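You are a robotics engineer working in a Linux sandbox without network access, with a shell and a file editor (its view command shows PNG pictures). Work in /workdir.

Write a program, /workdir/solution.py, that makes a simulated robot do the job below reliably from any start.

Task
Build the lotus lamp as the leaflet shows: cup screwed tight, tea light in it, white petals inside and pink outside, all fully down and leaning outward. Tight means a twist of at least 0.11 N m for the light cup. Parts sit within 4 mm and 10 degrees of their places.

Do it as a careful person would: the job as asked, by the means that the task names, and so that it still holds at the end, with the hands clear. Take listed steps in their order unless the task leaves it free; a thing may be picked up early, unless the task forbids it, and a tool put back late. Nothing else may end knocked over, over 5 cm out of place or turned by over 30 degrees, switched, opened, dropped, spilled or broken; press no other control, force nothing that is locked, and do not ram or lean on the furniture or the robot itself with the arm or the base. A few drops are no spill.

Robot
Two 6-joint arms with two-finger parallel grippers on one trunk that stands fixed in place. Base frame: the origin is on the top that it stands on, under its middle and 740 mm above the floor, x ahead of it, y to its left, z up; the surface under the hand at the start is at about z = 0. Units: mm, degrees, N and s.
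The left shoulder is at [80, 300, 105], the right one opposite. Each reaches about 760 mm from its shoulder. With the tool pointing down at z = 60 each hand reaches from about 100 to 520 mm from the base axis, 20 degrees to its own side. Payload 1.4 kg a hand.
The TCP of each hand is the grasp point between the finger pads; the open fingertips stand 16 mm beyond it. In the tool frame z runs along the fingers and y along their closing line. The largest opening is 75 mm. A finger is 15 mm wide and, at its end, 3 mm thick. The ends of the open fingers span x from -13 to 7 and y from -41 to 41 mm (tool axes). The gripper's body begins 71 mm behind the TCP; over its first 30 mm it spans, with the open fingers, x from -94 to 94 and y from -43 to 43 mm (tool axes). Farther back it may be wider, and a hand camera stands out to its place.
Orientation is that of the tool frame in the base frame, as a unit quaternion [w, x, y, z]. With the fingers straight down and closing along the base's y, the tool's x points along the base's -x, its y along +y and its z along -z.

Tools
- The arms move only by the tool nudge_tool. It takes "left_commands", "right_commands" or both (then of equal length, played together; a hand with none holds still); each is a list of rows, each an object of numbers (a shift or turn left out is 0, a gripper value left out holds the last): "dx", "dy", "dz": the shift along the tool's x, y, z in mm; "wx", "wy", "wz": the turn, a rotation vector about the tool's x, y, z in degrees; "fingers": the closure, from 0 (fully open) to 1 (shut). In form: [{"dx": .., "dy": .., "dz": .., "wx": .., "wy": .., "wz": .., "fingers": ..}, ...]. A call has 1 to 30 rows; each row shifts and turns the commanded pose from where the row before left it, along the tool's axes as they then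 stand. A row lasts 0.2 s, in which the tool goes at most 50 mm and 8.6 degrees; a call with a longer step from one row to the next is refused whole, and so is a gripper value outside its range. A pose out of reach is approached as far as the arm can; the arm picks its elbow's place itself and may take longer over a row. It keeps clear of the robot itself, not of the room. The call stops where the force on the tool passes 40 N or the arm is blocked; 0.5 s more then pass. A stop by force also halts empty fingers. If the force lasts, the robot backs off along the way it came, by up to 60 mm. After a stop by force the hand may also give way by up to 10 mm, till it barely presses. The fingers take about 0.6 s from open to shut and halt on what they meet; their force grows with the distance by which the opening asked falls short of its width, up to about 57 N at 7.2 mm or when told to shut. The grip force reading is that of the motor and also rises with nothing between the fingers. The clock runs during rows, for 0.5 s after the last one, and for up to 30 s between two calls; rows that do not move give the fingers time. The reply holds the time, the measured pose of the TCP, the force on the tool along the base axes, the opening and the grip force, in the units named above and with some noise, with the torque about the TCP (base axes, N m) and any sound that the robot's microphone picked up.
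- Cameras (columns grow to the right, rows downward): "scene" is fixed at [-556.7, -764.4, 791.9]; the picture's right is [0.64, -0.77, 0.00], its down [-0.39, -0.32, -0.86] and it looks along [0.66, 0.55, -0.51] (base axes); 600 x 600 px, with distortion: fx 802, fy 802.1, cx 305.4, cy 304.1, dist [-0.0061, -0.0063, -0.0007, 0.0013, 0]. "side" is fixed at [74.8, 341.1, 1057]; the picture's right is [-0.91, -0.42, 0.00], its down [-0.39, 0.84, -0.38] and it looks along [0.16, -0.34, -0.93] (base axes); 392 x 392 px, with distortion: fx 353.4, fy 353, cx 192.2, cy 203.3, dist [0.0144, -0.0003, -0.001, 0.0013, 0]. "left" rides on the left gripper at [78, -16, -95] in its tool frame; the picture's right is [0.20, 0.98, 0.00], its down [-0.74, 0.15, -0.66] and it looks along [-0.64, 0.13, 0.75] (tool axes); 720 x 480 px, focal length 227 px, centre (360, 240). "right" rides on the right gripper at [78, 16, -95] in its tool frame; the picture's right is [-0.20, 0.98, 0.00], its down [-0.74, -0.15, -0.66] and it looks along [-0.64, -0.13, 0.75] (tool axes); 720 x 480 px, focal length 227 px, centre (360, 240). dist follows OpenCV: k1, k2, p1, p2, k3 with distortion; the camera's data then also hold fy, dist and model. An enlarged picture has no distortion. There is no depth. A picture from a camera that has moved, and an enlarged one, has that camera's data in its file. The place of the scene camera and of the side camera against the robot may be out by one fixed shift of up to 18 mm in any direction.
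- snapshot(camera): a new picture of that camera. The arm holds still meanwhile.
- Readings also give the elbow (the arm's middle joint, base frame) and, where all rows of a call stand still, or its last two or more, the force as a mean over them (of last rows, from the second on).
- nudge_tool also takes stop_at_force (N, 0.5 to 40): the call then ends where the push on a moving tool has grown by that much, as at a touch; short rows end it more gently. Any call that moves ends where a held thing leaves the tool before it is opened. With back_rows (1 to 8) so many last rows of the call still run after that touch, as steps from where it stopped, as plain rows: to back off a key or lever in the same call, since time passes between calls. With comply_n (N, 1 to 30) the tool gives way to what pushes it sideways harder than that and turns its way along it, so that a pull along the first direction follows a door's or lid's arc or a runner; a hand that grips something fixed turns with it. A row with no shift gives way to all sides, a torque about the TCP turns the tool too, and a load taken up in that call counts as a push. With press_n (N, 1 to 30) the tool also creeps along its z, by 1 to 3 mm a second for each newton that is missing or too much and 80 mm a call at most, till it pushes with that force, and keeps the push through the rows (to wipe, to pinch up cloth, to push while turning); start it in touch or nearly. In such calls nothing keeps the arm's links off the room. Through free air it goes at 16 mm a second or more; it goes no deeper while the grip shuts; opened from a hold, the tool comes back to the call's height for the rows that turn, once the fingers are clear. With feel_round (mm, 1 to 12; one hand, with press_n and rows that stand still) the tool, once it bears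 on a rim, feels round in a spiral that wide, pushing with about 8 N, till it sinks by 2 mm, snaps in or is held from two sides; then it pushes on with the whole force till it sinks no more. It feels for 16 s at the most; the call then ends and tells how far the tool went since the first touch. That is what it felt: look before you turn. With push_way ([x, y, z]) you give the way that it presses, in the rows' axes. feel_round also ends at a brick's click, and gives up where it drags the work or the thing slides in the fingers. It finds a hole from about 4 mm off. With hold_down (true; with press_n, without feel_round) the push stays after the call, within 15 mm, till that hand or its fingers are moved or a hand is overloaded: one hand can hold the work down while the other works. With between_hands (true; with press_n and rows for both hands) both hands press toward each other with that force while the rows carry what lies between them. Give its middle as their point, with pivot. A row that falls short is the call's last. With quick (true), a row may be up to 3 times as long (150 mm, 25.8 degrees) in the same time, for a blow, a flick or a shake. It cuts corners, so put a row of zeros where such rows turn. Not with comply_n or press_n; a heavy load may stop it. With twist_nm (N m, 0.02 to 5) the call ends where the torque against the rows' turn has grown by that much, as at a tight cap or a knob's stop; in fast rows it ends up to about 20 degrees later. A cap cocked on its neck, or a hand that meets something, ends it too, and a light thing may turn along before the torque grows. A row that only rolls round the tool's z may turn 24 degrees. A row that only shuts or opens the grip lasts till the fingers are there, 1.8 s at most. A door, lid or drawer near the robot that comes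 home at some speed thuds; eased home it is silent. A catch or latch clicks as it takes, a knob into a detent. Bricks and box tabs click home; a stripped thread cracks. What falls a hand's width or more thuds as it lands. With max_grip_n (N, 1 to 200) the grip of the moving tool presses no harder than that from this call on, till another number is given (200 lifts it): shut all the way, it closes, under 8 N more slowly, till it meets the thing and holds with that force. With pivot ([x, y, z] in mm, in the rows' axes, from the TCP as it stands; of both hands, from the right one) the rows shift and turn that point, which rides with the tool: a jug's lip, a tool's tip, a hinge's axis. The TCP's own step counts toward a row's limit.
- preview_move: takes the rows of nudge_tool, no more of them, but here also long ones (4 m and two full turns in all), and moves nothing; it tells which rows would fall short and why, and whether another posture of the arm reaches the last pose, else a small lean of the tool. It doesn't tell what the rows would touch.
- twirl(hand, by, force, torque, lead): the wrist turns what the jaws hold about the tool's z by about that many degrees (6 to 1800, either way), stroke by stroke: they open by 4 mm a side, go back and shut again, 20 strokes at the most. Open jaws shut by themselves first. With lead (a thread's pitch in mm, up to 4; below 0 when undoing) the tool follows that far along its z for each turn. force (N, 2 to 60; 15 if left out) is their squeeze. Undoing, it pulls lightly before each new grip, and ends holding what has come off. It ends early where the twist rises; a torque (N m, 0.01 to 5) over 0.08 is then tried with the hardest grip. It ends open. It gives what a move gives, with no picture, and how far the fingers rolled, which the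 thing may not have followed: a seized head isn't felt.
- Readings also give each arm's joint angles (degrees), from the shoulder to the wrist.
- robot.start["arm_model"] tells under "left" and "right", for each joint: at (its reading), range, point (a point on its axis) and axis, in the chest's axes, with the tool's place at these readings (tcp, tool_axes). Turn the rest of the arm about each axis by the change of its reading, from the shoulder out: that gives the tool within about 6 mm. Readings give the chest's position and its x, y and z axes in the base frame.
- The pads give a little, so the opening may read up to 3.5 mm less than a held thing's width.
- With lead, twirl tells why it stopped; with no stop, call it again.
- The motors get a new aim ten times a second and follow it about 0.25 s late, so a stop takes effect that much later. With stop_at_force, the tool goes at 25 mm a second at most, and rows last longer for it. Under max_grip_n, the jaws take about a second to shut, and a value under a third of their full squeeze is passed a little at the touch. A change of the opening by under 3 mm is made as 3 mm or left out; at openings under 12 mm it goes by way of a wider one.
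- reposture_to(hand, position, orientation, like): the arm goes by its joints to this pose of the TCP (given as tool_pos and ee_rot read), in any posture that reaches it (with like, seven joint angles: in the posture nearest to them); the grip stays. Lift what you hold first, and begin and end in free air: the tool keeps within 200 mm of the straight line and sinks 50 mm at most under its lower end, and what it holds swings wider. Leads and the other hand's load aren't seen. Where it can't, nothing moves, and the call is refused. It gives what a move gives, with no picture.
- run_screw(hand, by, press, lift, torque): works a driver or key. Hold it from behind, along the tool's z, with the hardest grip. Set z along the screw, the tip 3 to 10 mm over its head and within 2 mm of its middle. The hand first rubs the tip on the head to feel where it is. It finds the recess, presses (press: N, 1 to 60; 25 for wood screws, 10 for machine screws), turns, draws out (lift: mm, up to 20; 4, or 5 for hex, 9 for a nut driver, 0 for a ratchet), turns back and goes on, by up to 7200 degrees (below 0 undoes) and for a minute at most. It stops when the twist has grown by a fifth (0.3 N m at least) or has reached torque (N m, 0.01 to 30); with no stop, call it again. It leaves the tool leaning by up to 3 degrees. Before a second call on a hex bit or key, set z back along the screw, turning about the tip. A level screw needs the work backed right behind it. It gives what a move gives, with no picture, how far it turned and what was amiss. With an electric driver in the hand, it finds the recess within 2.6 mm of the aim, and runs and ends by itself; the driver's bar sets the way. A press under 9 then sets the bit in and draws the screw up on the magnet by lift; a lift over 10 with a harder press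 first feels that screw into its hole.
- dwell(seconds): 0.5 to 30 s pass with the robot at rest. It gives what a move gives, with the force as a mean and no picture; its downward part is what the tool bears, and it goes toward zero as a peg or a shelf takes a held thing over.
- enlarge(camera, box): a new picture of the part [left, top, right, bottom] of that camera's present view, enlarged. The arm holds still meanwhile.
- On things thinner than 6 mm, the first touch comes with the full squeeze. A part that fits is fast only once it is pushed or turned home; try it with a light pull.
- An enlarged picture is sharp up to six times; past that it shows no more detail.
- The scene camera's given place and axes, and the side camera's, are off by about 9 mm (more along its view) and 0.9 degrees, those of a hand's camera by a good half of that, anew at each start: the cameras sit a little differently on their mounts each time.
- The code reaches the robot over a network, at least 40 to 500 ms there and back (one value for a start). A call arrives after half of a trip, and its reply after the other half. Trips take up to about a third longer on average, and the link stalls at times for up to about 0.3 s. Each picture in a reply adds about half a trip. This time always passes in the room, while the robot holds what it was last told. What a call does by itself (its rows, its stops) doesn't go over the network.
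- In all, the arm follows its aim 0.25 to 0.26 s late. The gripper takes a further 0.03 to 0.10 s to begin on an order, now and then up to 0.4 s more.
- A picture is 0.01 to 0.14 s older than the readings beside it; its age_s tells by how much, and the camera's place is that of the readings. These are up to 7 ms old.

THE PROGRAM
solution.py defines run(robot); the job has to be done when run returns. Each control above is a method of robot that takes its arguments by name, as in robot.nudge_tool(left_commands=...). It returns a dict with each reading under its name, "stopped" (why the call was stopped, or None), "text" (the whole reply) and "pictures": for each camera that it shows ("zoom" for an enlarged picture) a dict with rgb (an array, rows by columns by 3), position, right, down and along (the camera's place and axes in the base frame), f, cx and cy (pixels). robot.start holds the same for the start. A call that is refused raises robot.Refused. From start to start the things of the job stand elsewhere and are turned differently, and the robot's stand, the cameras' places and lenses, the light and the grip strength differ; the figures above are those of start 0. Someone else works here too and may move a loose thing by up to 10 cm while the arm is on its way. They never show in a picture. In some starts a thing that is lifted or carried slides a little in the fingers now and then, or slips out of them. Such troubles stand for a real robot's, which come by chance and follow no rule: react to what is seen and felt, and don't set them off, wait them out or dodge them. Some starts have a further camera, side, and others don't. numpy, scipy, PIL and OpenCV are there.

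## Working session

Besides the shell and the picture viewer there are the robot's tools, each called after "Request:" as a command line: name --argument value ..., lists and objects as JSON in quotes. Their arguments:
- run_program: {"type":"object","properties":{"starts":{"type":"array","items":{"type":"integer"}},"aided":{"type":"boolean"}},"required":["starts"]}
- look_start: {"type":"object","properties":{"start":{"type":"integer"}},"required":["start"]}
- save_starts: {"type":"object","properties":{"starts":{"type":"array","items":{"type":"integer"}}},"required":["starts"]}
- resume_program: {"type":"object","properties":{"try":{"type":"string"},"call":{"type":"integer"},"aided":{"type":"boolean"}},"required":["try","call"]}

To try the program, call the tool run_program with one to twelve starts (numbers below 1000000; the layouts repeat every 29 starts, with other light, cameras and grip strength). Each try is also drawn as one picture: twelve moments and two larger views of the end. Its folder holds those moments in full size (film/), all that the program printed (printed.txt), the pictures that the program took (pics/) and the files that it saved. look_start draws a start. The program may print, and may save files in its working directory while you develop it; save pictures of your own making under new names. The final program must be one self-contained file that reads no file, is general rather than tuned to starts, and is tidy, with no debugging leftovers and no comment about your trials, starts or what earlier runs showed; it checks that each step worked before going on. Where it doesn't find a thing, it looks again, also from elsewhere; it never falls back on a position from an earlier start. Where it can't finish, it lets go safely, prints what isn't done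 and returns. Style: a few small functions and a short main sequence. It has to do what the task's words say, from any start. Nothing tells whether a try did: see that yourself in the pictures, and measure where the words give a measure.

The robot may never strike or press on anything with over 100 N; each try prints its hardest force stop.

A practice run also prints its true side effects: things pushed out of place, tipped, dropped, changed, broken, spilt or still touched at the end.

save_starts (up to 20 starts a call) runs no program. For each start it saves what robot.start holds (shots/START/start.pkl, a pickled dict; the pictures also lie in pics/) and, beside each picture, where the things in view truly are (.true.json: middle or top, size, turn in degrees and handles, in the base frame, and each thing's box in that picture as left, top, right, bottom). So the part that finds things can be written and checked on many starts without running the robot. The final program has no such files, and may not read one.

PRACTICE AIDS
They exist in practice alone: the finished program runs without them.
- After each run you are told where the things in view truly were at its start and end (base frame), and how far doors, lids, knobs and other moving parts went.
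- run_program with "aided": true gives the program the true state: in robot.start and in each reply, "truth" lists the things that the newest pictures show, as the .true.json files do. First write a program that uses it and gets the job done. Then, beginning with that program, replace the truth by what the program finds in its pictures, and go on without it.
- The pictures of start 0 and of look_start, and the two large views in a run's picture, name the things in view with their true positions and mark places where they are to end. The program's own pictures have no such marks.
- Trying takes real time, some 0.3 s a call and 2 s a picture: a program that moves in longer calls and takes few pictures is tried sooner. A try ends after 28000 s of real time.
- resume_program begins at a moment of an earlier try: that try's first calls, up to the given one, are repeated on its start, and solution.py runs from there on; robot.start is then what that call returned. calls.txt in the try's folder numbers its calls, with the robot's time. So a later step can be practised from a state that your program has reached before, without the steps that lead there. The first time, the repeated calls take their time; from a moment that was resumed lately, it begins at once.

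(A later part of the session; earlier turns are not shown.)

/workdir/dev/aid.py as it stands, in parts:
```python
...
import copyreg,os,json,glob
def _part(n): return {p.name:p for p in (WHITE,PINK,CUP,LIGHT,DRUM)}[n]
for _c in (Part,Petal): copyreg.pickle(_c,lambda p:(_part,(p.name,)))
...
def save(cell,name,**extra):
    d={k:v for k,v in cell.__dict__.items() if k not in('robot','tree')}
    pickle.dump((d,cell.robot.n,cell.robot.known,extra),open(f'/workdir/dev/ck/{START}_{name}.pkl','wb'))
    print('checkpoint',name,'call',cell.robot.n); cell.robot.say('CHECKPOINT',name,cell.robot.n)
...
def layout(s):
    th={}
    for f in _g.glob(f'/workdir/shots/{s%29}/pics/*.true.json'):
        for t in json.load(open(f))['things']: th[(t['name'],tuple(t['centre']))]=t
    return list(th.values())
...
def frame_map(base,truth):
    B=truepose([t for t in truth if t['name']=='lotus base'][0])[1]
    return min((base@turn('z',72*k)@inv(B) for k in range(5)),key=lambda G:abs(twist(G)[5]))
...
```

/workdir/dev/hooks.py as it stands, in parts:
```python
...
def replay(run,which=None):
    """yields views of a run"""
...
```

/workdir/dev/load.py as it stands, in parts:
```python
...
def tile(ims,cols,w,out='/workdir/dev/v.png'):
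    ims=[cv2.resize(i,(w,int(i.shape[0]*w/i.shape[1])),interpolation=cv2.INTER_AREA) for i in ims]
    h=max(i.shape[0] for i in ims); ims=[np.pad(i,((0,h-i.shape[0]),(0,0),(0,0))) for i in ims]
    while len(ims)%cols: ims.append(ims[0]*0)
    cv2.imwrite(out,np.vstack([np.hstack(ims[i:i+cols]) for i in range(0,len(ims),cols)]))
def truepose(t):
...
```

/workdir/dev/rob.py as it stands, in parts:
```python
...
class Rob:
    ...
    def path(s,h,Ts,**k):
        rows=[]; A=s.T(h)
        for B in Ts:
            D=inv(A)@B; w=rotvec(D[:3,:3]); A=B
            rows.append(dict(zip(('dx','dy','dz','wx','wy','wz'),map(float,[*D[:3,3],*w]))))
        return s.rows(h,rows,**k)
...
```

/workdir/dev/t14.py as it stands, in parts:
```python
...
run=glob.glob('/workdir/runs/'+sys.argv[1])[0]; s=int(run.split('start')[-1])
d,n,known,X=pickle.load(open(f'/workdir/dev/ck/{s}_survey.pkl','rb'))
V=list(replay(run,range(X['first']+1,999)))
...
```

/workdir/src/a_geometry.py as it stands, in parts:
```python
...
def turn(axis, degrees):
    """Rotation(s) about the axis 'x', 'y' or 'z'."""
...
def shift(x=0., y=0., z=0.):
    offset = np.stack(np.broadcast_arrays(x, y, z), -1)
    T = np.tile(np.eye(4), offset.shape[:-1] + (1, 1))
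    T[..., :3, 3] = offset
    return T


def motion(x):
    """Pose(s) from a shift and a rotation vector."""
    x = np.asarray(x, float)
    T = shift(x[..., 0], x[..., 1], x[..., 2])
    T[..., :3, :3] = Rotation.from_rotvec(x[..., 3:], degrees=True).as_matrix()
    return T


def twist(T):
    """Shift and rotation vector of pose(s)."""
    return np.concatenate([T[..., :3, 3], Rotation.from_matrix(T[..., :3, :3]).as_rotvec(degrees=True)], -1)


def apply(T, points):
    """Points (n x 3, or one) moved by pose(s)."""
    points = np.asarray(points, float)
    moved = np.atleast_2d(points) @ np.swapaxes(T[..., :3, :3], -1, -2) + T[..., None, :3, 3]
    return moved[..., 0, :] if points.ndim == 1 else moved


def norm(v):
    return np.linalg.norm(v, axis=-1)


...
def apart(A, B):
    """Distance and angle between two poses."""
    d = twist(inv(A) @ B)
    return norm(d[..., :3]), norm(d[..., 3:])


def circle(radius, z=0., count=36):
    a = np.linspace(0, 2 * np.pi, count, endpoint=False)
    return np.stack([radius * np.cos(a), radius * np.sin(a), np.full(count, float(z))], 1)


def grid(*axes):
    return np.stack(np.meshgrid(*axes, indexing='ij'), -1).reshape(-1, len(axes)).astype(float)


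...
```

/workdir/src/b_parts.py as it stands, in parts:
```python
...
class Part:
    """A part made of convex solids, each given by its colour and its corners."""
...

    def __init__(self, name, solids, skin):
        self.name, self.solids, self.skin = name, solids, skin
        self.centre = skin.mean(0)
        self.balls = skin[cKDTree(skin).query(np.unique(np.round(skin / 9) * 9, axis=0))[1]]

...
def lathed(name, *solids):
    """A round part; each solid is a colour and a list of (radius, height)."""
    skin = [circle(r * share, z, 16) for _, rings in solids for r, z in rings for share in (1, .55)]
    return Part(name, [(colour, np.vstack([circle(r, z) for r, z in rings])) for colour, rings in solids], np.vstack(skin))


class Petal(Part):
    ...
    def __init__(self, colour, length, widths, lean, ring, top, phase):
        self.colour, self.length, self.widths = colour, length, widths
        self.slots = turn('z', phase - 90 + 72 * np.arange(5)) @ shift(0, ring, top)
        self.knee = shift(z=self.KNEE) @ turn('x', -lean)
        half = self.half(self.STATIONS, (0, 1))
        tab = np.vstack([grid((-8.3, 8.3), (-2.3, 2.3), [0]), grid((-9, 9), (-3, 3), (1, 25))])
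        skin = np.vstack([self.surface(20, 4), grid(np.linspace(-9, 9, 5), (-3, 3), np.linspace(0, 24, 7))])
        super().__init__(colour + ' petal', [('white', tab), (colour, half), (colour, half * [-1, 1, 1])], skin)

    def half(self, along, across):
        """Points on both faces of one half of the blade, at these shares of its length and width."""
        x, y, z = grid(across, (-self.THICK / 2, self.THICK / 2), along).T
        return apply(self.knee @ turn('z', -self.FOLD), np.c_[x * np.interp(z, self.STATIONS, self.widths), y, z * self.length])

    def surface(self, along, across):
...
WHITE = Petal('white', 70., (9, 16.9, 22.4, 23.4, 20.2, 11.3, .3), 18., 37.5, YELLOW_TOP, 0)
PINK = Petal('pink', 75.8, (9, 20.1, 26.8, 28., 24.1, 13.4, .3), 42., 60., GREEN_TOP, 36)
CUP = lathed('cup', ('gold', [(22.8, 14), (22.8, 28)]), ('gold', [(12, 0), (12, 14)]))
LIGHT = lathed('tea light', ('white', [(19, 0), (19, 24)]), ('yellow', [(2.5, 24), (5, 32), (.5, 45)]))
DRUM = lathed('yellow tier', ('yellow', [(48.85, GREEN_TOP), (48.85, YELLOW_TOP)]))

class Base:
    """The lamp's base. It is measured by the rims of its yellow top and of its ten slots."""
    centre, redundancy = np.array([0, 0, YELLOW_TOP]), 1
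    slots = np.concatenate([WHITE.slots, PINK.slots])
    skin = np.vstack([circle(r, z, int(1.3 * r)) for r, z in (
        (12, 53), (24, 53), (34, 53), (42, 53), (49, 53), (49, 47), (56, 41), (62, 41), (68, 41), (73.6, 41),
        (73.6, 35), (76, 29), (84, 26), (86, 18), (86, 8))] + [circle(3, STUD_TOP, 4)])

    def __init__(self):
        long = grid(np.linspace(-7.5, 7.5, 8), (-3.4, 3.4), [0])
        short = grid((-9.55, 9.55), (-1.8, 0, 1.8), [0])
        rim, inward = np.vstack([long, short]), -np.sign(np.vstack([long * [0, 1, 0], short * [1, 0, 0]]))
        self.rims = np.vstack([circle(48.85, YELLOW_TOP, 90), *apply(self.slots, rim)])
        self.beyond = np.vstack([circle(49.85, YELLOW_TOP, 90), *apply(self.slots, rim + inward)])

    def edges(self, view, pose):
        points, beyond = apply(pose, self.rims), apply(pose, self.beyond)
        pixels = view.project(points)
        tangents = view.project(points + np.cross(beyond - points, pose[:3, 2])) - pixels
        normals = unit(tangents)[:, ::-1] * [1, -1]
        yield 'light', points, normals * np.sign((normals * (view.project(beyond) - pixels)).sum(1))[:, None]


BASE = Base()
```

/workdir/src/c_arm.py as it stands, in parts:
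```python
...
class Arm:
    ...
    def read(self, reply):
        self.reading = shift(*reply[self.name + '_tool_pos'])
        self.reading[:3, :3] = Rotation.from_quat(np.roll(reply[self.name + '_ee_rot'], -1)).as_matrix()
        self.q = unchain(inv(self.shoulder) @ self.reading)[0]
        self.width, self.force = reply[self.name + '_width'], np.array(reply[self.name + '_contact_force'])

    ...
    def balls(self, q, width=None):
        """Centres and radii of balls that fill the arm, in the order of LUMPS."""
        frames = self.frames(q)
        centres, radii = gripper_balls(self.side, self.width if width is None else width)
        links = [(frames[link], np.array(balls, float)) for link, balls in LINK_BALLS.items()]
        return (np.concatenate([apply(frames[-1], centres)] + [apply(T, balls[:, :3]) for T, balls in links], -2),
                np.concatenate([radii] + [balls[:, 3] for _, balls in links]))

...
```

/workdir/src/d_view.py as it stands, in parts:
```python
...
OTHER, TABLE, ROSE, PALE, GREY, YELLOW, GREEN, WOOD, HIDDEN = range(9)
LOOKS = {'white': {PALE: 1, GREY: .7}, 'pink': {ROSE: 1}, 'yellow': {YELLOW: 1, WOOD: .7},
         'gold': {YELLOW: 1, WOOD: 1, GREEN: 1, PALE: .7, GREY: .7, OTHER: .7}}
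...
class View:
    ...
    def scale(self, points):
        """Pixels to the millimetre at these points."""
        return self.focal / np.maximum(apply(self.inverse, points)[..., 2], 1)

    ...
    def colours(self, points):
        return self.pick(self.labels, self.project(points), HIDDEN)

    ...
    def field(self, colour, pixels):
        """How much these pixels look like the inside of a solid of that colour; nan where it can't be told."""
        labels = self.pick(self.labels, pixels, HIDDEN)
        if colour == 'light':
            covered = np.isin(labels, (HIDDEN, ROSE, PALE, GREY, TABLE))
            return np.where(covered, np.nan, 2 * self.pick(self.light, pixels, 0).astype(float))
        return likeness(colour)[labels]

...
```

Request:
run_program --starts '[2,3,4,7,9,10,14,17,21,23]' --aided true

```text
start 2: the program ran to its end; ended at 127 s after 70 calls; force stops 0; side effects: none; picture: runs/040_start2/film.png
truly, at the start (base frame, mm): lotus base middle [429.0, 104.0, 32.0], turned -88.0 degrees; lotus petal middle [303.0, 463.0, 17.0], turned -170.0 degrees; lotus petal middle [161.0, 311.0, 4.0], turned 38.0 degrees; lotus petal middle [441.0, 268.0, 22.0], turned 108.0 degrees; lotus petal middle [561.0, 413.0, 4.0], turned -175.0 degrees; lotus petal middle [164.0, 179.0, 4.0], turned 128.0 degrees; lotus petal middle [183.0, 92.0, 11.0], turned -84.0 degrees; lotus petal middle [495.0, -92.0, 4.0], turned -90.0 degrees; lotus petal middle [229.0, -107.0, 20.0], turned -93.0 degrees; lotus petal middle [223.0, -213.0, 11.0], turned 31.0 degrees; lotus petal middle [181.0, -52.0, 11.0], turned 24.0 degrees; battery tea light middle [276.0, 52.0, 23.0], turned -148.0 degrees; light cup middle [280.0, 183.0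, 14.0], turned -96.0 degrees; petal rack middle [347.0, 325.0, 14.0], turned -90.0 degrees; tail feather middle [407.0, -357.0, 10.0], turned -2.0 degrees; tail feather middle [335.0, -357.0, 10.0], turned 1.0 degrees
truly, at the end (base frame, mm): lotus base middle [429.0, 104.0, 32.0], turned -88.0 degrees; lotus petal middle [303.0, 463.0, 17.0], turned -170.0 degrees; lotus petal middle [161.0, 311.0, 4.0], turned 38.0 degrees; lotus petal middle [441.0, 268.0, 22.0], turned 108.0 degrees; lotus petal middle [561.0, 413.0, 4.0], turned -175.0 degrees; lotus petal middle [164.0, 179.0, 4.0], turned 128.0 degrees; lotus petal middle [183.0, 92.0, 11.0], turned -84.0 degrees; lotus petal middle [495.0, -92.0, 4.0], turned -90.0 degrees; lotus petal middle [229.0, -107.0, 20.0], turned -93.0 degrees; lotus petal middle [223.0, -213.0, 11.0], turned 31.0 degrees; lotus petal middle [181.0, -52.0, 11.0], turned 24.0 degrees; battery tea light middle [276.0, 52.0, 23.0], turned -148.0 degrees; light cup middle [280.0, 183.0, 14.0], turned -96.0 degrees; tail feather middle [407.0, -357.0, 10.0], turned -2.0 degrees; tail feather middle [335.0, -357.0, 10.0], turned 1.0 degrees; tail feather middle [482.0, -357.0, 10.0], turned 2.0 degrees
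checkpoint survey call 70

start 3: the program ran to its end; ended at 130 s after 68 calls; force stops 0; side effects: none; picture: runs/040_start3/film.png
truly, at the start (base frame, mm): lotus base middle [394.0, -111.0, 32.0], turned -86.0 degrees; lotus petal middle [559.0, 189.0, 4.0], turned -11.0 degrees; lotus petal middle [397.0, 286.0, 4.0], turned -70.0 degrees; lotus petal middle [135.0, 116.0, 4.0], turned -163.0 degrees; lotus petal middle [428.0, 167.0, 48.0], turned -90.0 degrees; lotus petal middle [497.0, 61.0, 4.0], turned -158.0 degrees; lotus petal middle [155.0, -426.0, 11.0], turned -2.0 degrees; lotus petal middle [157.0, -199.0, 11.0], turned -97.0 degrees; lotus petal middle [370.0, -448.0, 18.0], turned -51.0 degrees; lotus petal middle [212.0, -344.0, 4.0], turned 154.0 degrees; lotus petal middle [520.0, -409.0, 11.0], turned 86.0 degrees; battery tea light middle [243.0, -35.0, 23.0], turned 162.0 degrees; light cup middle [185.0, 49.0, 14.0], turned -24.0 degrees; petal rack middle [347.0, -325.0, 14.0], turned -90.0 degrees; petal rack middle [347.0, 125.0, 14.0], turned -90.0 degrees; tail feather middle [407.0, -557.0, 10.0], turned -2.0 degrees
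truly, at the end (base frame, mm): lotus base middle [394.0, -111.0, 32.0], turned -86.0 degrees; lotus petal middle [559.0, 189.0, 4.0], turned -11.0 degrees; lotus petal middle [397.0, 286.0, 4.0], turned -70.0 degrees; lotus petal middle [135.0, 116.0, 4.0], turned -163.0 degrees; lotus petal middle [428.0, 167.0, 48.0], turned -90.0 degrees; lotus petal middle [497.0, 61.0, 4.0], turned -158.0 degrees; lotus petal middle [155.0, -426.0, 11.0], turned -2.0 degrees; lotus petal middle [157.0, -199.0, 11.0], turned -97.0 degrees; lotus petal middle [370.0, -448.0, 18.0], turned -51.0 degrees; lotus petal middle [212.0, -344.0, 4.0], turned 154.0 degrees; lotus petal middle [520.0, -409.0, 11.0], turned 86.0 degrees; battery tea light middle [243.0, -35.0, 23.0], turned 162.0 degrees; light cup middle [185.0, 49.0, 14.0], turned -24.0 degrees; long minute hand middle [179.0, 588.0, 5.0], turned -84.0 degrees; tail feather middle [262.0, -558.0, 10.0], turned 0.0 degrees; tail feather middle [335.0, -557.0, 10.0], turned 1.0 degrees
checkpoint survey call 68

start 4: the program ran to its end; ended at 126 s after 69 calls; force stops 0; side effects: none; picture: runs/040_start4/film.png
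truly, at the start (base frame, mm): lotus base middle [424.0, -90.0, 32.0], turned -86.0 degrees; lotus petal middle [140.0, 20.0, 4.0], turned -14.0 degrees; lotus petal middle [97.0, -109.0, 4.0], turned 95.0 degrees; lotus petal middle [329.0, 283.0, 4.0], turned -155.0 degrees; lotus petal middle [528.0, 225.0, 4.0], turned -95.0 degrees; lotus petal middle [428.0, 83.0, 48.0], turned -90.0 degrees; lotus petal middle [188.0, -379.0, 11.0], turned 165.0 degrees; lotus petal middle [494.0, -278.0, 11.0], turned -43.0 degrees; lotus petal middle [305.0, -469.0, 11.0], turned 159.0 degrees; lotus petal middle [268.0, -172.0, 11.0], turned -46.0 degrees; lotus petal middle [430.0, -274.0, 27.0], turned 95.0 degrees; battery tea light middle [271.0, -78.0, 23.0], turned 26.0 degrees; light cup middle [137.0, -244.0, 14.0], turned -86.0 degrees; petal rack middle [347.0, -325.0, 14.0], turned -90.0 degrees; petal rack middle [347.0, 125.0, 14.0], turned -90.0 degrees; tail feather middle [407.0, -557.0, 10.0], turned -2.0 degrees
truly, at the end (base frame, mm): lotus base middle [424.0, -90.0, 32.0], turned -86.0 degrees; lotus petal middle [140.0, 20.0, 4.0], turned -14.0 degrees; lotus petal middle [97.0, -109.0, 4.0], turned 95.0 degrees; lotus petal middle [329.0, 283.0, 4.0], turned -155.0 degrees; lotus petal middle [528.0, 225.0, 4.0], turned -95.0 degrees; lotus petal middle [428.0, 83.0, 48.0], turned -90.0 degrees; lotus petal middle [188.0, -379.0, 11.0], turned 165.0 degrees; lotus petal middle [494.0, -278.0, 11.0], turned -43.0 degrees; lotus petal middle [305.0, -469.0, 11.0], turned 159.0 degrees; lotus petal middle [268.0, -172.0, 11.0], turned -46.0 degrees; lotus petal middle [430.0, -274.0, 27.0], turned 95.0 degrees; battery tea light middle [271.0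, -78.0, 23.0], turned 26.0 degrees; light cup middle [137.0, -244.0, 14.0], turned -86.0 degrees; petal rack middle [347.0, -325.0, 14.0], turned -90.0 degrees; long minute hand middle [179.0, 588.0, 5.0], turned -84.0 degrees; numbered petal ring middle [347.0, 650.0, 6.0], turned -100.0 degrees
checkpoint survey call 69

start 7: the program ran to its end; ended at 122 s after 68 calls; force stops 0; side effects: none; picture: runs/040_start7/film.png
truly, at the start (base frame, mm): lotus base middle [410.0, 35.0, 32.0], turned 85.0 degrees; lotus petal middle [380.0, 466.0, 4.0], turned 103.0 degrees; lotus petal middle [184.0, 304.0, 4.0], turned -131.0 degrees; lotus petal middle [247.0, 182.0, 22.0], turned -91.0 degrees; lotus petal middle [402.0, 374.0, 24.0], turned 173.0 degrees; lotus petal middle [490.0, 181.0, 4.0], turned -103.0 degrees; lotus petal middle [297.0, -327.0, 11.0], turned 165.0 degrees; lotus petal middle [162.0, -204.0, 11.0], turned -62.0 degrees; lotus petal middle [188.0, -261.0, 11.0], turned -149.0 degrees; lotus petal middle [234.0, 92.0, 11.0], turned 37.0 degrees; lotus petal middle [479.0, -135.0, 11.0], turned -163.0 degrees; battery tea light middle [146.0, 33.0, 23.0], turned -90.0 degrees; light cup middle [233.0, -11.0, 14.0], turned 6.0 degrees; petal rack middle [347.0, 275.0, 14.0], turned -90.0 degrees; tail feather middle [407.0, -407.0, 10.0], turned -2.0 degrees; tail feather middle [335.0, -407.0, 10.0], turned 1.0 degrees
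truly, at the end (base frame, mm): lotus base middle [410.0, 35.0, 32.0], turned 85.0 degrees; lotus petal middle [380.0, 466.0, 4.0], turned 103.0 degrees; lotus petal middle [184.0, 304.0, 4.0], turned -131.0 degrees; lotus petal middle [247.0, 182.0, 22.0], turned -91.0 degrees; lotus petal middle [402.0, 374.0, 24.0], turned 173.0 degrees; lotus petal middle [490.0, 181.0, 4.0], turned -103.0 degrees; lotus petal middle [297.0, -327.0, 11.0], turned 165.0 degrees; lotus petal middle [162.0, -204.0, 11.0], turned -62.0 degrees; lotus petal middle [188.0, -261.0, 11.0], turned -149.0 degrees; lotus petal middle [234.0, 92.0, 11.0], turned 37.0 degrees; lotus petal middle [479.0, -135.0, 11.0], turned -163.0 degrees; battery tea light middle [146.0, 33.0, 23.0], turned -90.0 degrees; light cup middle [233.0, -11.0, 14.0], turned 6.0 degrees; petal rack middle [347.0, -175.0, 14.0], turned -90.0 degrees; tail feather middle [335.0, -407.0, 10.0], turned 1.0 degrees; tail feather middle [262.0, -408.0, 10.0], turned 0.0 degrees
checkpoint survey call 68

start 9: the program ran to its end; ended at 168 s after 70 calls; force stops 0; side effects: none; picture: runs/040_start9/film.png
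truly, at the start (base frame, mm): lotus base middle [402.0, 88.0, 32.0], turned -84.0 degrees; lotus petal middle [303.0, 447.0, 19.0], turned 167.0 degrees; lotus petal middle [185.0, 481.0, 4.0], turned 66.0 degrees; lotus petal middle [250.0, 199.0, 5.0], turned 45.0 degrees; lotus petal middle [181.0, 335.0, 4.0], turned 110.0 degrees; lotus petal middle [565.0, 439.0, 4.0], turned -51.0 degrees; lotus petal middle [196.0, 107.0, 11.0], turned 88.0 degrees; lotus petal middle [177.0, -54.0, 15.0], turned 11.0 degrees; lotus petal middle [232.0, -183.0, 11.0], turned -2.0 degrees; lotus petal middle [336.0, -265.0, 11.0], turned -80.0 degrees; lotus petal middle [162.0, -123.0, 11.0], turned -14.0 degrees; battery tea light middle [159.0, 244.0, 23.0], turned -110.0 degrees; light cup middle [484.0, 309.0, 14.0], turned 149.0 degrees; petal rack middle [347.0, 325.0, 14.0], turned -90.0 degrees; tail feather middle [407.0, -357.0, 10.0], turned -2.0 degrees; tail feather middle [335.0, -357.0, 10.0], turned 1.0 degrees
truly, at the end (base frame, mm): lotus base middle [402.0, 88.0, 32.0], turned -84.0 degrees; lotus petal middle [303.0, 447.0, 19.0], turned 167.0 degrees; lotus petal middle [185.0, 481.0, 4.0], turned 66.0 degrees; lotus petal middle [250.0, 199.0, 5.0], turned 45.0 degrees; lotus petal middle [181.0, 335.0, 4.0], turned 110.0 degrees; lotus petal middle [565.0, 439.0, 4.0], turned -51.0 degrees; lotus petal middle [196.0, 107.0, 11.0], turned 88.0 degrees; lotus petal middle [177.0, -54.0, 15.0], turned 11.0 degrees; lotus petal middle [232.0, -183.0, 11.0], turned -2.0 degrees; lotus petal middle [336.0, -265.0, 11.0], turned -80.0 degrees; lotus petal middle [162.0, -123.0, 11.0], turned -14.0 degrees; battery tea light middle [159.0, 244.0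, 23.0], turned -110.0 degrees; light cup middle [484.0, 309.0, 14.0], turned 149.0 degrees; tail feather middle [482.0, -357.0, 10.0], turned 2.0 degrees; tail feather middle [407.0, -357.0, 10.0], turned -2.0 degrees; tail feather middle [335.0, -357.0, 10.0], turned 1.0 degrees
checkpoint survey call 70

start 10: the program ran to its end; ended at 121 s after 69 calls; force stops 0; side effects: none; picture: runs/040_start10/film.png
truly, at the start (base frame, mm): lotus base middle [340.0, 26.0, 32.0], turned 0.0 degrees; lotus petal middle [258.0, 351.0, 48.0], turned -90.0 degrees; lotus petal middle [158.0, 382.0, 4.0], turned -25.0 degrees; lotus petal middle [374.0, 411.0, 4.0], turned -81.0 degrees; lotus petal middle [501.0, 414.0, 4.0], turned -41.0 degrees; lotus petal middle [378.0, 233.0, 48.0], turned -90.0 degrees; lotus petal middle [112.0, -22.0, 11.0], turned 169.0 degrees; lotus petal middle [452.0, -125.0, 11.0], turned 59.0 degrees; lotus petal middle [294.0, -264.0, 27.0], turned 13.0 degrees; lotus petal middle [139.0, 160.0, 11.0], turned 119.0 degrees; lotus petal middle [137.0, -142.0, 11.0], turned 93.0 degrees; battery tea light middle [104.0, 43.0, 23.0], turned 82.0 degrees; light cup middle [207.0, 74.0, 14.0], turned -102.0 degrees; petal rack middle [297.0, 275.0, 14.0], turned -90.0 degrees; tail feather middle [432.0, -407.0, 10.0], turned 2.0 degrees; tail feather middle [357.0, -407.0, 10.0], turned -2.0 degrees
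truly, at the end (base frame, mm): lotus base middle [340.0, 26.0, 32.0], turned 0.0 degrees; lotus petal middle [258.0, 351.0, 48.0], turned -90.0 degrees; lotus petal middle [158.0, 382.0, 4.0], turned -25.0 degrees; lotus petal middle [374.0, 411.0, 4.0], turned -81.0 degrees; lotus petal middle [501.0, 414.0, 4.0], turned -41.0 degrees; lotus petal middle [378.0, 233.0, 48.0], turned -90.0 degrees; lotus petal middle [112.0, -22.0, 11.0], turned 169.0 degrees; lotus petal middle [452.0, -125.0, 11.0], turned 59.0 degrees; lotus petal middle [294.0, -264.0, 27.0], turned 13.0 degrees; lotus petal middle [139.0, 160.0, 11.0], turned 119.0 degrees; lotus petal middle [137.0, -142.0, 11.0], turned 93.0 degrees; battery tea light middle [104.0, 43.0, 23.0], turned 82.0 degrees; light cup middle [207.0, 74.0, 14.0], turned -102.0 degrees; tail feather middle [285.0, -407.0, 10.0], turned 1.0 degrees; tail feather middle [357.0, -407.0, 10.0], turned -2.0 degrees; tail feather middle [212.0, -408.0, 10.0], turned 0.0 degrees
checkpoint survey call 69

start 14: the program ran to its end; ended at 141 s after 68 calls; force stops 0; side effects: none; picture: runs/040_start14/film.png
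truly, at the start (base frame, mm): lotus base middle [396.0, 13.0, 32.0], turned -97.0 degrees; lotus petal middle [295.0, 336.0, 21.0], turned -151.0 degrees; lotus petal middle [81.0, 113.0, 4.0], turned 68.0 degrees; lotus petal middle [493.0, 179.0, 4.0], turned -102.0 degrees; lotus petal middle [521.0, 256.0, 4.0], turned -148.0 degrees; lotus petal middle [394.0, 375.0, 4.0], turned 1.0 degrees; lotus petal middle [377.0, -146.0, 27.0], turned 177.0 degrees; lotus petal middle [170.0, -228.0, 11.0], turned 160.0 degrees; lotus petal middle [505.0, -139.0, 11.0], turned 35.0 degrees; lotus petal middle [189.0, -355.0, 11.0], turned -160.0 degrees; lotus petal middle [192.0, 104.0, 11.0], turned 17.0 degrees; battery tea light middle [253.0, -84.0, 23.0], turned -72.0 degrees; light cup middle [145.0, -133.0, 14.0], turned -179.0 degrees; petal rack middle [351.0, -239.0, 14.0], turned -89.0 degrees; petal rack middle [347.0, 225.0, 14.0], turned -90.0 degrees; tail feather middle [407.0, -457.0, 10.0], turned -2.0 degrees
truly, at the end (base frame, mm): lotus base middle [396.0, 13.0, 32.0], turned -97.0 degrees; lotus petal middle [295.0, 336.0, 21.0], turned -151.0 degrees; lotus petal middle [81.0, 113.0, 4.0], turned 68.0 degrees; lotus petal middle [493.0, 179.0, 4.0], turned -102.0 degrees; lotus petal middle [521.0, 256.0, 4.0], turned -148.0 degrees; lotus petal middle [394.0, 375.0, 4.0], turned 1.0 degrees; lotus petal middle [377.0, -146.0, 27.0], turned 177.0 degrees; lotus petal middle [170.0, -228.0, 11.0], turned 160.0 degrees; lotus petal middle [505.0, -139.0, 11.0], turned 35.0 degrees; lotus petal middle [189.0, -355.0, 11.0], turned -160.0 degrees; lotus petal middle [192.0, 104.0, 11.0], turned 17.0 degrees; battery tea light middle [253.0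, -84.0, 23.0], turned -72.0 degrees; light cup middle [145.0, -133.0, 14.0], turned -179.0 degrees; petal rack middle [351.0, -239.0, 14.0], turned -89.0 degrees; long minute hand middle [179.0, 688.0, 5.0], turned -84.0 degrees; leaflet middle [646.0, 0.0, 133.0], turned -90.0 degrees
checkpoint survey call 68

start 17: the program ran to its end; ended at 141 s after 70 calls; force stops 0; side effects: none; picture: runs/040_start17/film.png
truly, at the start (base frame, mm): lotus base middle [421.0, 110.0, 32.0], turned 85.0 degrees; lotus petal middle [181.0, 232.0, 4.0], turned -167.0 degrees; lotus petal middle [115.0, 15.0, 4.0], turned 115.0 degrees; lotus petal middle [250.0, 102.0, 4.0], turned 92.0 degrees; lotus petal middle [339.0, 449.0, 23.0], turned -162.0 degrees; lotus petal middle [425.0, 338.0, 24.0], turned 129.0 degrees; lotus petal middle [342.0, -270.0, 11.0], turned 164.0 degrees; lotus petal middle [494.0, -122.0, 4.0], turned -133.0 degrees; lotus petal middle [522.0, -228.0, 11.0], turned -177.0 degrees; lotus petal middle [143.0, -72.0, 11.0], turned -102.0 degrees; lotus petal middle [490.0, -35.0, 11.0], turned -113.0 degrees; battery tea light middle [140.0, -204.0, 23.0], turned -108.0 degrees; light cup middle [117.0, 140.0, 14.0], turned 138.0 degrees; tail feather middle [407.0, -357.0, 10.0], turned -2.0 degrees; petal rack middle [340.0, 365.0, 14.0], turned -90.0 degrees; tail feather middle [335.0, -360.0, 10.0], turned 3.0 degrees
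truly, at the end (base frame, mm): lotus base middle [421.0, 110.0, 32.0], turned 85.0 degrees; lotus petal middle [181.0, 232.0, 4.0], turned -167.0 degrees; lotus petal middle [115.0, 15.0, 4.0], turned 115.0 degrees; lotus petal middle [250.0, 102.0, 4.0], turned 92.0 degrees; lotus petal middle [339.0, 449.0, 23.0], turned -162.0 degrees; lotus petal middle [425.0, 338.0, 24.0], turned 129.0 degrees; lotus petal middle [342.0, -270.0, 11.0], turned 164.0 degrees; lotus petal middle [494.0, -122.0, 4.0], turned -133.0 degrees; lotus petal middle [522.0, -228.0, 11.0], turned -177.0 degrees; lotus petal middle [143.0, -72.0, 11.0], turned -102.0 degrees; lotus petal middle [490.0, -35.0, 11.0], turned -113.0 degrees; battery tea light middle [140.0, -204.0, 23.0], turned -108.0 degrees; light cup middle [117.0, 140.0, 14.0], turned 138.0 degrees; petal rack middle [347.0, -125.0, 14.0], turned -90.0 degrees; tail feather middle [262.0, -358.0, 10.0], turned 0.0 degrees; tail feather middle [335.0, -360.0, 10.0], turned 3.0 degrees
checkpoint survey call 70

start 21: the program ran to its end; ended at 156 s after 69 calls; force stops 0; side effects: none; picture: runs/040_start21/film.png
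truly, at the start (base frame, mm): lotus base middle [392.0, 200.0, 32.0], turned -90.0 degrees; lotus petal middle [321.0, 581.0, 4.0], turned 109.0 degrees; lotus petal middle [168.0, 369.0, 4.0], turned 53.0 degrees; lotus petal middle [177.0, 486.0, 4.0], turned -139.0 degrees; lotus petal middle [614.0, 483.0, 4.0], turned -83.0 degrees; lotus petal middle [487.0, 350.0, 4.0], turned -103.0 degrees; lotus petal middle [111.0, 128.0, 11.0], turned 97.0 degrees; lotus petal middle [289.0, -152.0, 11.0], turned 92.0 degrees; lotus petal middle [548.0, -129.0, 4.0], turned -155.0 degrees; lotus petal middle [161.0, 241.0, 11.0], turned 77.0 degrees; lotus petal middle [202.0, -13.0, 11.0], turned -12.0 degrees; battery tea light middle [206.0, 159.0, 23.0], turned 180.0 degrees; light cup middle [497.0, 24.0, 14.0], turned 125.0 degrees; tail feather middle [407.0, -257.0, 10.0], turned -2.0 degrees; tail feather middle [335.0, -257.0, 10.0], turned 1.0 degrees; tail feather middle [482.0, -257.0, 10.0], turned 2.0 degrees
truly, at the end (base frame, mm): lotus base middle [392.0, 200.0, 32.0], turned -90.0 degrees; lotus petal middle [321.0, 581.0, 4.0], turned 109.0 degrees; lotus petal middle [168.0, 369.0, 4.0], turned 53.0 degrees; lotus petal middle [177.0, 486.0, 4.0], turned -139.0 degrees; lotus petal middle [614.0, 483.0, 4.0], turned -83.0 degrees; lotus petal middle [487.0, 350.0, 4.0], turned -103.0 degrees; lotus petal middle [111.0, 128.0, 11.0], turned 97.0 degrees; lotus petal middle [289.0, -152.0, 11.0], turned 92.0 degrees; lotus petal middle [548.0, -129.0, 4.0], turned -155.0 degrees; lotus petal middle [161.0, 241.0, 11.0], turned 77.0 degrees; lotus petal middle [202.0, -13.0, 11.0], turned -12.0 degrees; battery tea light middle [206.0, 159.0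, 23.0], turned 180.0 degrees; light cup middle [497.0, 24.0, 14.0], turned 125.0 degrees; petal rack middle [347.0, 425.0, 14.0], turned -90.0 degrees; petal rack middle [347.0, -25.0, 14.0], turned -90.0 degrees; tail feather middle [482.0, -257.0, 10.0], turned 2.0 degrees
checkpoint survey call 69

start 23: the program ran to its end; ended at 140 s after 69 calls; force stops 0; side effects: none; picture: runs/040_start23/film.png
truly, at the start (base frame, mm): lotus base middle [395.0, 210.0, 32.0], turned -94.0 degrees; lotus petal middle [185.0, 458.0, 4.0], turned -9.0 degrees; lotus petal middle [493.0, 390.0, 4.0], turned -171.0 degrees; lotus petal middle [258.0, 315.0, 21.0], turned -2.0 degrees; lotus petal middle [495.0, 535.0, 4.0], turned 117.0 degrees; lotus petal middle [388.0, 607.0, 4.0], turned -46.0 degrees; lotus petal middle [176.0, -192.0, 11.0], turned 29.0 degrees; lotus petal middle [463.0, -92.0, 11.0], turned -178.0 degrees; lotus petal middle [500.0, 34.0, 4.0], turned -68.0 degrees; lotus petal middle [413.0, 17.0, 53.0], turned -90.0 degrees; lotus petal middle [187.0, -55.0, 11.0], turned -131.0 degrees; battery tea light middle [208.0, 218.0, 23.0], turned -57.0 degrees; light cup middle [250.0, 147.0, 14.0], turned 159.0 degrees; tail feather middle [407.0, -257.0, 10.0], turned -2.0 degrees; tail feather middle [335.0, -257.0, 10.0], turned 1.0 degrees; tail feather middle [482.0, -257.0, 10.0], turned 2.0 degrees
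truly, at the end (base frame, mm): lotus base middle [395.0, 210.0, 32.0], turned -94.0 degrees; lotus petal middle [185.0, 458.0, 4.0], turned -9.0 degrees; lotus petal middle [493.0, 390.0, 4.0], turned -171.0 degrees; lotus petal middle [258.0, 315.0, 21.0], turned -2.0 degrees; lotus petal middle [495.0, 535.0, 4.0], turned 117.0 degrees; lotus petal middle [388.0, 607.0, 4.0], turned -46.0 degrees; lotus petal middle [176.0, -192.0, 11.0], turned 29.0 degrees; lotus petal middle [463.0, -92.0, 11.0], turned -178.0 degrees; lotus petal middle [500.0, 34.0, 4.0], turned -68.0 degrees; lotus petal middle [413.0, 17.0, 53.0], turned -90.0 degrees; lotus petal middle [187.0, -55.0, 11.0], turned -131.0 degrees; battery tea light middle [208.0, 218.0, 23.0], turned -57.0 degrees; light cup middle [250.0, 147.0, 14.0], turned 159.0 degrees; petal rack middle [347.0, 425.0, 14.0], turned -90.0 degrees; empty peacock plaque middle [364.0, -520.0, 20.0], turned -90.0 degrees; tail feather middle [262.0, -258.0, 10.0], turned 0.0 degrees
checkpoint survey call 69
```

```bash
cd /workdir && cat > dev/sv.py <<'E'
# survey data
import sys; sys.path.insert(0,'/workdir/dev')
from aid import *
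RUNS={s:f'/workdir/runs/040_start{s}' for s in (2,3,4,7,9,10,14,17,21,23)}; RUNS[8]='/workdir/runs/039_start8'
def data(s):
    d,n,known,X=pickle.load(open(f'/workdir/dev/ck/{s}_survey.pkl','rb'))
    V=list(replay(RUNS[s],range(X['first']+1,999)))
    th={}
    for v in V:
        for t in v.truth or []: th[(t['name'],tuple(t['centre']))]=t
    for t in layout(s): th.setdefault((t['name'],tuple(t['centre'])),t)
    T=list(th.values()); G=frame_map(X['base'],T)
    return V,X['base'],T,G,d
E
python - <<'E'
import sys; sys.path.insert(0,'/workdir/dev')
from sv import *
ims=[]
for s in (2,9,21,23,3,10):
    V,base,T,G,d=data(s)
    print(s,twist(G),[ (t['name'],t['centre'],t['size']) for t in T if 'leaf' in t['name'] or 'sample' in t['name']])
    xs,ys=np.arange(720,20,-2.5),base[1,3]+np.arange(620,-620,-2.5)
    P=grid(xs,ys,[8]); C=np.zeros((len(P),9))
    for v in V:
        C[np.arange(len(P)),v.colours(P)]+=v.scale(P)**2*(v.scale(P)<2)
    im=(C[:,:8]@PAL[:8]/np.maximum(C[:,:8].sum(1),1e-6)[:,None]).reshape(len(xs),-1,3).astype(np.uint8)
    ims.append(im)
tile(ims,2,900)
E
```

```text
2 [-1.66 -1.09  0.    0.    0.    0.43] [('leaflet', [638.0, 87.0, 133.0], [420.0, 193.0, 265.0])]
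9 [-5.64 -1.45  0.    0.    0.    0.58] [('leaflet', [652.0, 109.0, 133.0], [420.0, 193.0, 265.0])]
21 [ 1.16 -0.51  0.    0.    0.   -0.28] [('leaflet', [646.0, 200.0, 133.0], [420.0, 193.0, 265.0])]
23 [-3.08  2.74  0.    0.    0.   -0.13] [('leaflet', [646.0, 200.0, 133.0], [420.0, 193.0, 265.0])]
3 [ 0.54  3.03  0.    0.    0.   -0.28] [('leaflet', [649.0, -116.0, 133.0], [420.0, 193.0, 265.0])]
10 [11.69 -1.04  0.    0.    0.    0.12] [('leaflet', [601.0, 46.0, 133.0], [420.0, 193.0, 265.0])]
```

View /workdir/dev/v.png

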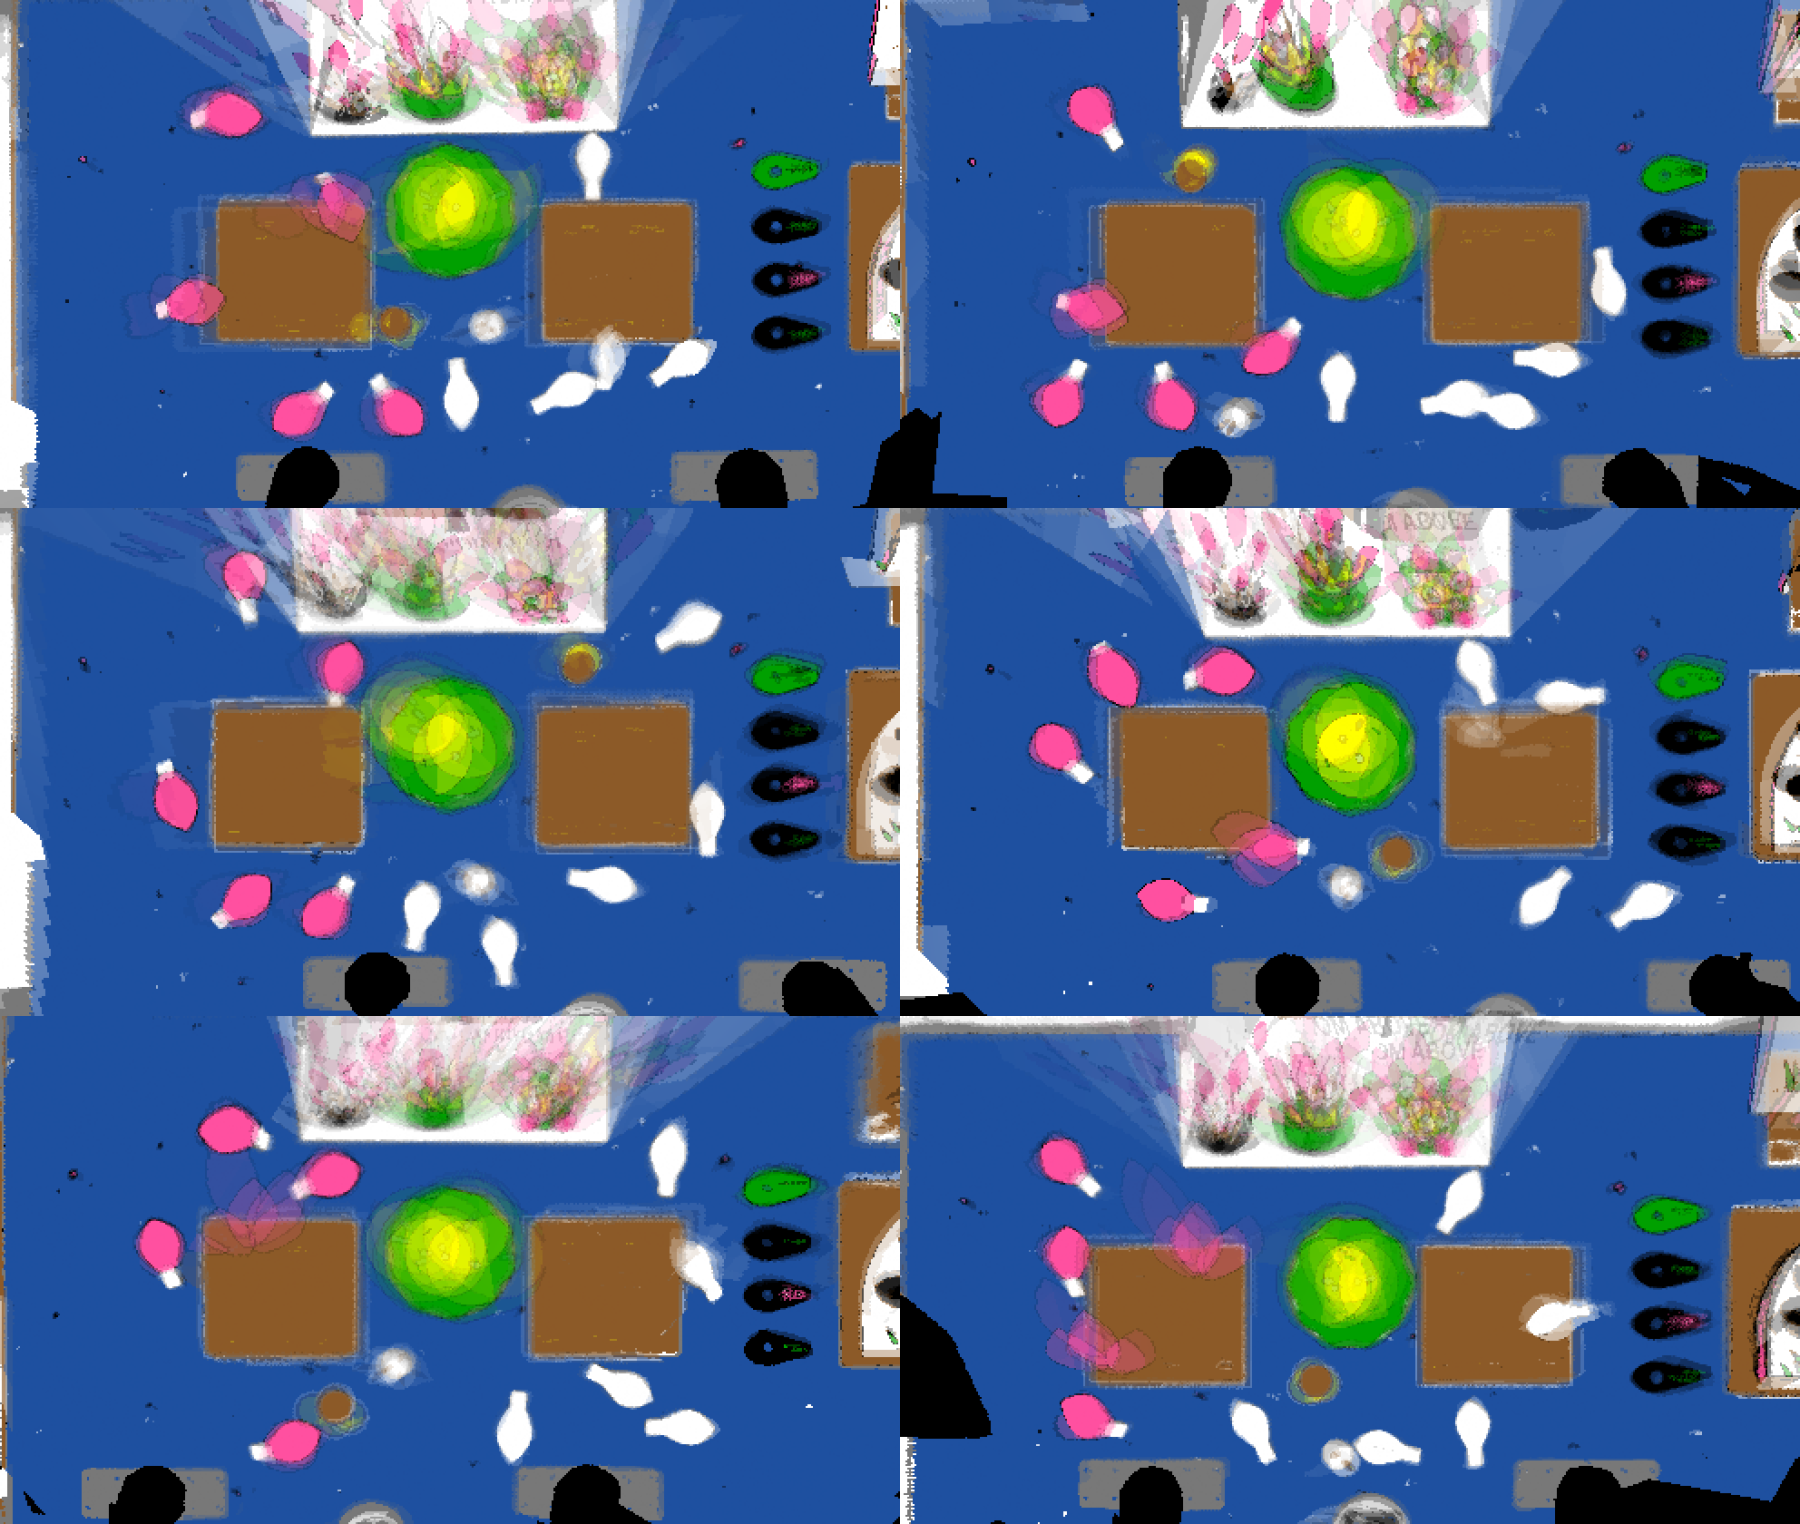

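```bash
cd /workdir && python - <<'E'
p='src/b_parts.py'; s=open(p).read()
s=s.replace('''    def __init__(self, name, solids, skin):
        self.name, self.solids, self.skin = name, solids, skin
''','''    def __init__(self, name, solids, skin, probes):
        self.name, self.solids, self.skin = name, solids, skin
        self.probes = probes    # each is a colour, points that have it, and points nearby that don't
''')
s=s.replace('''    return Part(name, [(colour, np.vstack([circle(r, z) for r, z in rings])) for colour, rings in solids], np.vstack(skin))
''','''    colour, ((radius, low), (_, high)) = solids[0]
    probes = [(colour, np.vstack([circle(radius - 2, low + 2, 12), circle(radius - 2, high - 2, 12), circle(8, high - 2, 4)]),
               np.vstack([circle(radius + 9, high, 12), circle(radius + 12, low, 12)]))]
    return Part(name, [(colour, np.vstack([circle(r, z) for r, z in rings])) for colour, rings in solids], np.vstack(skin), probes)
''')
s=s.replace('''        super().__init__(colour + ' petal', [('white', tab), (colour, half), (colour, half * [-1, 1, 1])], skin)
''','''        inside, outside = [self.half(np.linspace(.06, .94, 8), shares, (0,), more) for shares, more in (((.3, .85), 0), ((1,), 6))]
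        probes = [(colour, np.vstack([inside, inside * [-1, 1, 1]]), np.vstack([outside, outside * [-1, 1, 1]])),
                  ('white', grid((-6, 6), [0], (3, 9, 15, 21)), np.vstack([grid((-15, 15), [0], (2, 10)), grid((-5, 5), [0], [-6])]))]
        super().__init__(colour + ' petal', [('white', tab), (colour, half), (colour, half * [-1, 1, 1])], skin, probes)
''')
s=s.replace('''    def half(self, along, across):
        """Points on both faces of one half of the blade, at these shares of its length and width."""
        x, y, z = grid(across, (-self.THICK / 2, self.THICK / 2), along).T
        return apply(self.knee @ turn('z', -self.FOLD), np.c_[x * np.interp(z, self.STATIONS, self.widths), y, z * self.length])
''','''    def half(self, along, across, faces=(-THICK / 2, THICK / 2), more=0.):
        """Points on both faces of one half of the blade, at these shares of its length and width."""
        x, y, z = grid(across, faces, along).T
        x = x * np.interp(z, self.STATIONS, self.widths) + more
        return apply(self.knee @ turn('z', -self.FOLD), np.c_[x, y, z * self.length])
''')
s=s.replace('''

class Base:''','''RACK = Part('rack', [('wood', grid((-90, 90), (-100, 100), (0, 27)))],
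            np.array([point for point in grid(np.linspace(-90, 90, 61), np.linspace(-100, 100, 67), np.linspace(0, 27, 10))
                      if (abs(point) > [89, 99, 26]).any()]),
            [('wood', grid(np.linspace(-85, 85, 6), np.linspace(-95, 95, 6), [26]),
              np.vstack([grid((-100, 100), np.linspace(-95, 95, 6), [26]), grid(np.linspace(-85, 85, 6), (-110, 110), [26])]))])


class Base:''')
open(p,'w').write(s)
p='src/d_view.py'; s=open(p).read()
s=s.replace("'yellow': {YELLOW: 1, WOOD: .7},","'yellow': {YELLOW: 1, WOOD: .7}, 'wood': {WOOD: 1},")
open(p,'w').write(s)
p='dev/aid.py'; s=open(p).read()
s=s.replace("(WHITE,PINK,CUP,LIGHT,DRUM)","(WHITE,PINK,CUP,LIGHT,DRUM,RACK)")
open(p,'w').write(s)
E
cat >> src/g_survey.py <<'E'


class Evidence:
    """For each little cube of the space over the table: the share of the pictures that show each colour there."""
    STEP = 4.

    def __init__(self, views, base):
        self.shape, self.origin = (155, 281, 26), np.array([44, base[1, 3] - 560, 1])
        self.points = self.origin + self.STEP * grid(*map(range, self.shape))
        votes, cubes = np.zeros((HIDDEN + 1, len(self.points)), np.float32), np.arange(len(self.points))
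        for view in views:
            votes[view.colours(self.points), cubes] += np.minimum(view.scale(self.points), 1) ** 2
        self.shares = votes[:HIDDEN] / (votes[:HIDDEN].sum(0) + .1)

    def explain(self, points):
        """Clears the cubes around the points of a thing that is known."""
        box = ((self.points > points.min(0) - 6) & (self.points < points.max(0) + 6)).all(1).nonzero()[0]
        self.shares[:, box[cKDTree(points).query(self.points[box])[0] < 6]] = 0

    def best(self, part, turns):
        """The pose at which the part best explains the colours, and how well (at most 1). The search begins at these turns."""
        looks = {colour: np.array([FOUND_BY[colour].get(kind, 0) for kind in range(HIDDEN)], np.float32) @ self.shares
                 for colour, _, _ in part.probes}
        fields = {colour: (like - self.shares[TABLE], like) for colour, like in looks.items()}

        def sample(field, poses, points):
            cubes = (apply(poses, points) - self.origin) / self.STEP
            return ndimage.map_coordinates(field.reshape(self.shape), np.moveaxis(cubes, -1, 0), order=1, mode='nearest')

        def score(poses):
            inside, outside = [np.concatenate([sample(fields[probe[0]][k], poses, probe[1 + k]) for probe in part.probes], -1)
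                               for k in (0, 1)]
            lowest = apply(poses, part.balls[::len(part.balls) // 60 + 1])[..., 2].min(-1)
            return inside.mean(-1) - outside.mean(-1) + .03 * np.minimum(lowest, 0)

        chances = np.maximum(fields[part.probes[0][0]][0] - .3, 0).astype(float) + 1e-12
        seeds = RNG.choice(self.points, len(turns), p=chances / chances.sum())
        middle = shift(*part.probes[0][1].mean(0))
        poses = shift(*seeds.T) @ turns
        scores = score(poses @ inv(middle))
        for step, keep in zip(np.geomspace(6, .7, 24), np.geomspace(150, 3, 24).astype(int)):
            poses = poses[np.argsort(-scores)[:keep]]
            tries = poses[:, None] @ motion(RNG.normal(size=(keep, 16, 6)) * step * [1, 1, 1, 2, 2, 2] * RNG.random((keep, 16, 1)))
            tries[:, 0] = poses
            scores = score(tries @ inv(middle))
            poses, scores = tries[np.arange(keep), scores.argmax(1)], scores.max(1)
        return poses[scores.argmax()] @ inv(middle), scores.max()


FOUND_BY = dict(LOOKS, gold={YELLOW: 1, WOOD: 1})
E
cat > dev/t15.py <<'E'
from sv import *
def cmp(part,pose,T,G):
    c=[(t,G@truepose(t)[1]) for t in T if truepose(t)[0] is part]
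    t,P=min(c,key=lambda x:norm(apply(x[1],part.centre)-apply(pose,part.centre)))
    ang=apart(P,pose)[1] if part in(WHITE,PINK) else np.degrees(np.arccos(pose[2,2]))
    return f'{norm(apply(P,part.centre)-apply(pose,part.centre)):.0f}/{ang:.0f}'
for s in map(int,sys.argv[1:]):
    V,base,T,G,d=data(s)
    t=time.time(); E=Evidence(V,base); t1=time.time()-t
    E.explain(apply(base,BASE.skin))
    out=[]
    for part,n in ((PINK,6),(WHITE,6),(LIGHT,2),(CUP,2)):
        o=[]
        for k in range(n):
            N=6000; turns=turn('z',RNG.uniform(0,360,N))@turn('x',RNG.uniform(0,360,N)*(part in(WHITE,PINK)))
            pose,sc=E.best(part,turns); o.append(f'{sc:.2f}:{cmp(part,pose,T,G)}')
            if k<n-1: E.explain(apply(pose,part.skin))
        out.append(' '.join(o))
    print(s,round(t1,1),round(time.time()-t,1),' | '.join(out))
E
cd dev; python t15.py 2 3 9 10
```

```text
Traceback (most recent call last):
  File "/workdir/dev/t15.py", line 16, in <module>
    pose,sc=E.best(part,turns); o.append(f'{sc:.2f}:{cmp(part,pose,T,G)}')
            ~~~~~~^^^^^^^^^^^^
  File "/workdir/src/g_survey.py", line 78, in best
    tries = poses[:, None] @ motion(RNG.normal(size=(keep, 16, 6)) * step * [1, 1, 1, 2, 2, 2] * RNG.random((keep, 16, 1)))
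                             ~~~~~~^^^^^^^^^^^^^^^^^^^^^^^^^^^^^^^^^^^^^^^^^^^^^^^^^^^^^^^^^^^^^^^^^^^^^^^^^^^^^^^^^^^^^^^^
  File "/workdir/src/a_geometry.py", line 52, in motion
    T[..., :3, :3] = Rotation.from_rotvec(x[..., 3:], degrees=True).as_matrix()
                     ~~~~~~~~~~~~~~~~~~~~^^^^^^^^^^^^^^^^^^^^^^^^^^
  File "scipy/spatial/transform/_rotation.pyx", line 1280, in scipy.spatial.transform._rotation.Rotation.from_rotvec
ValueError: Expected `rot_vec` to have shape (3,) or (N, 3), got (150, 16, 3)
```

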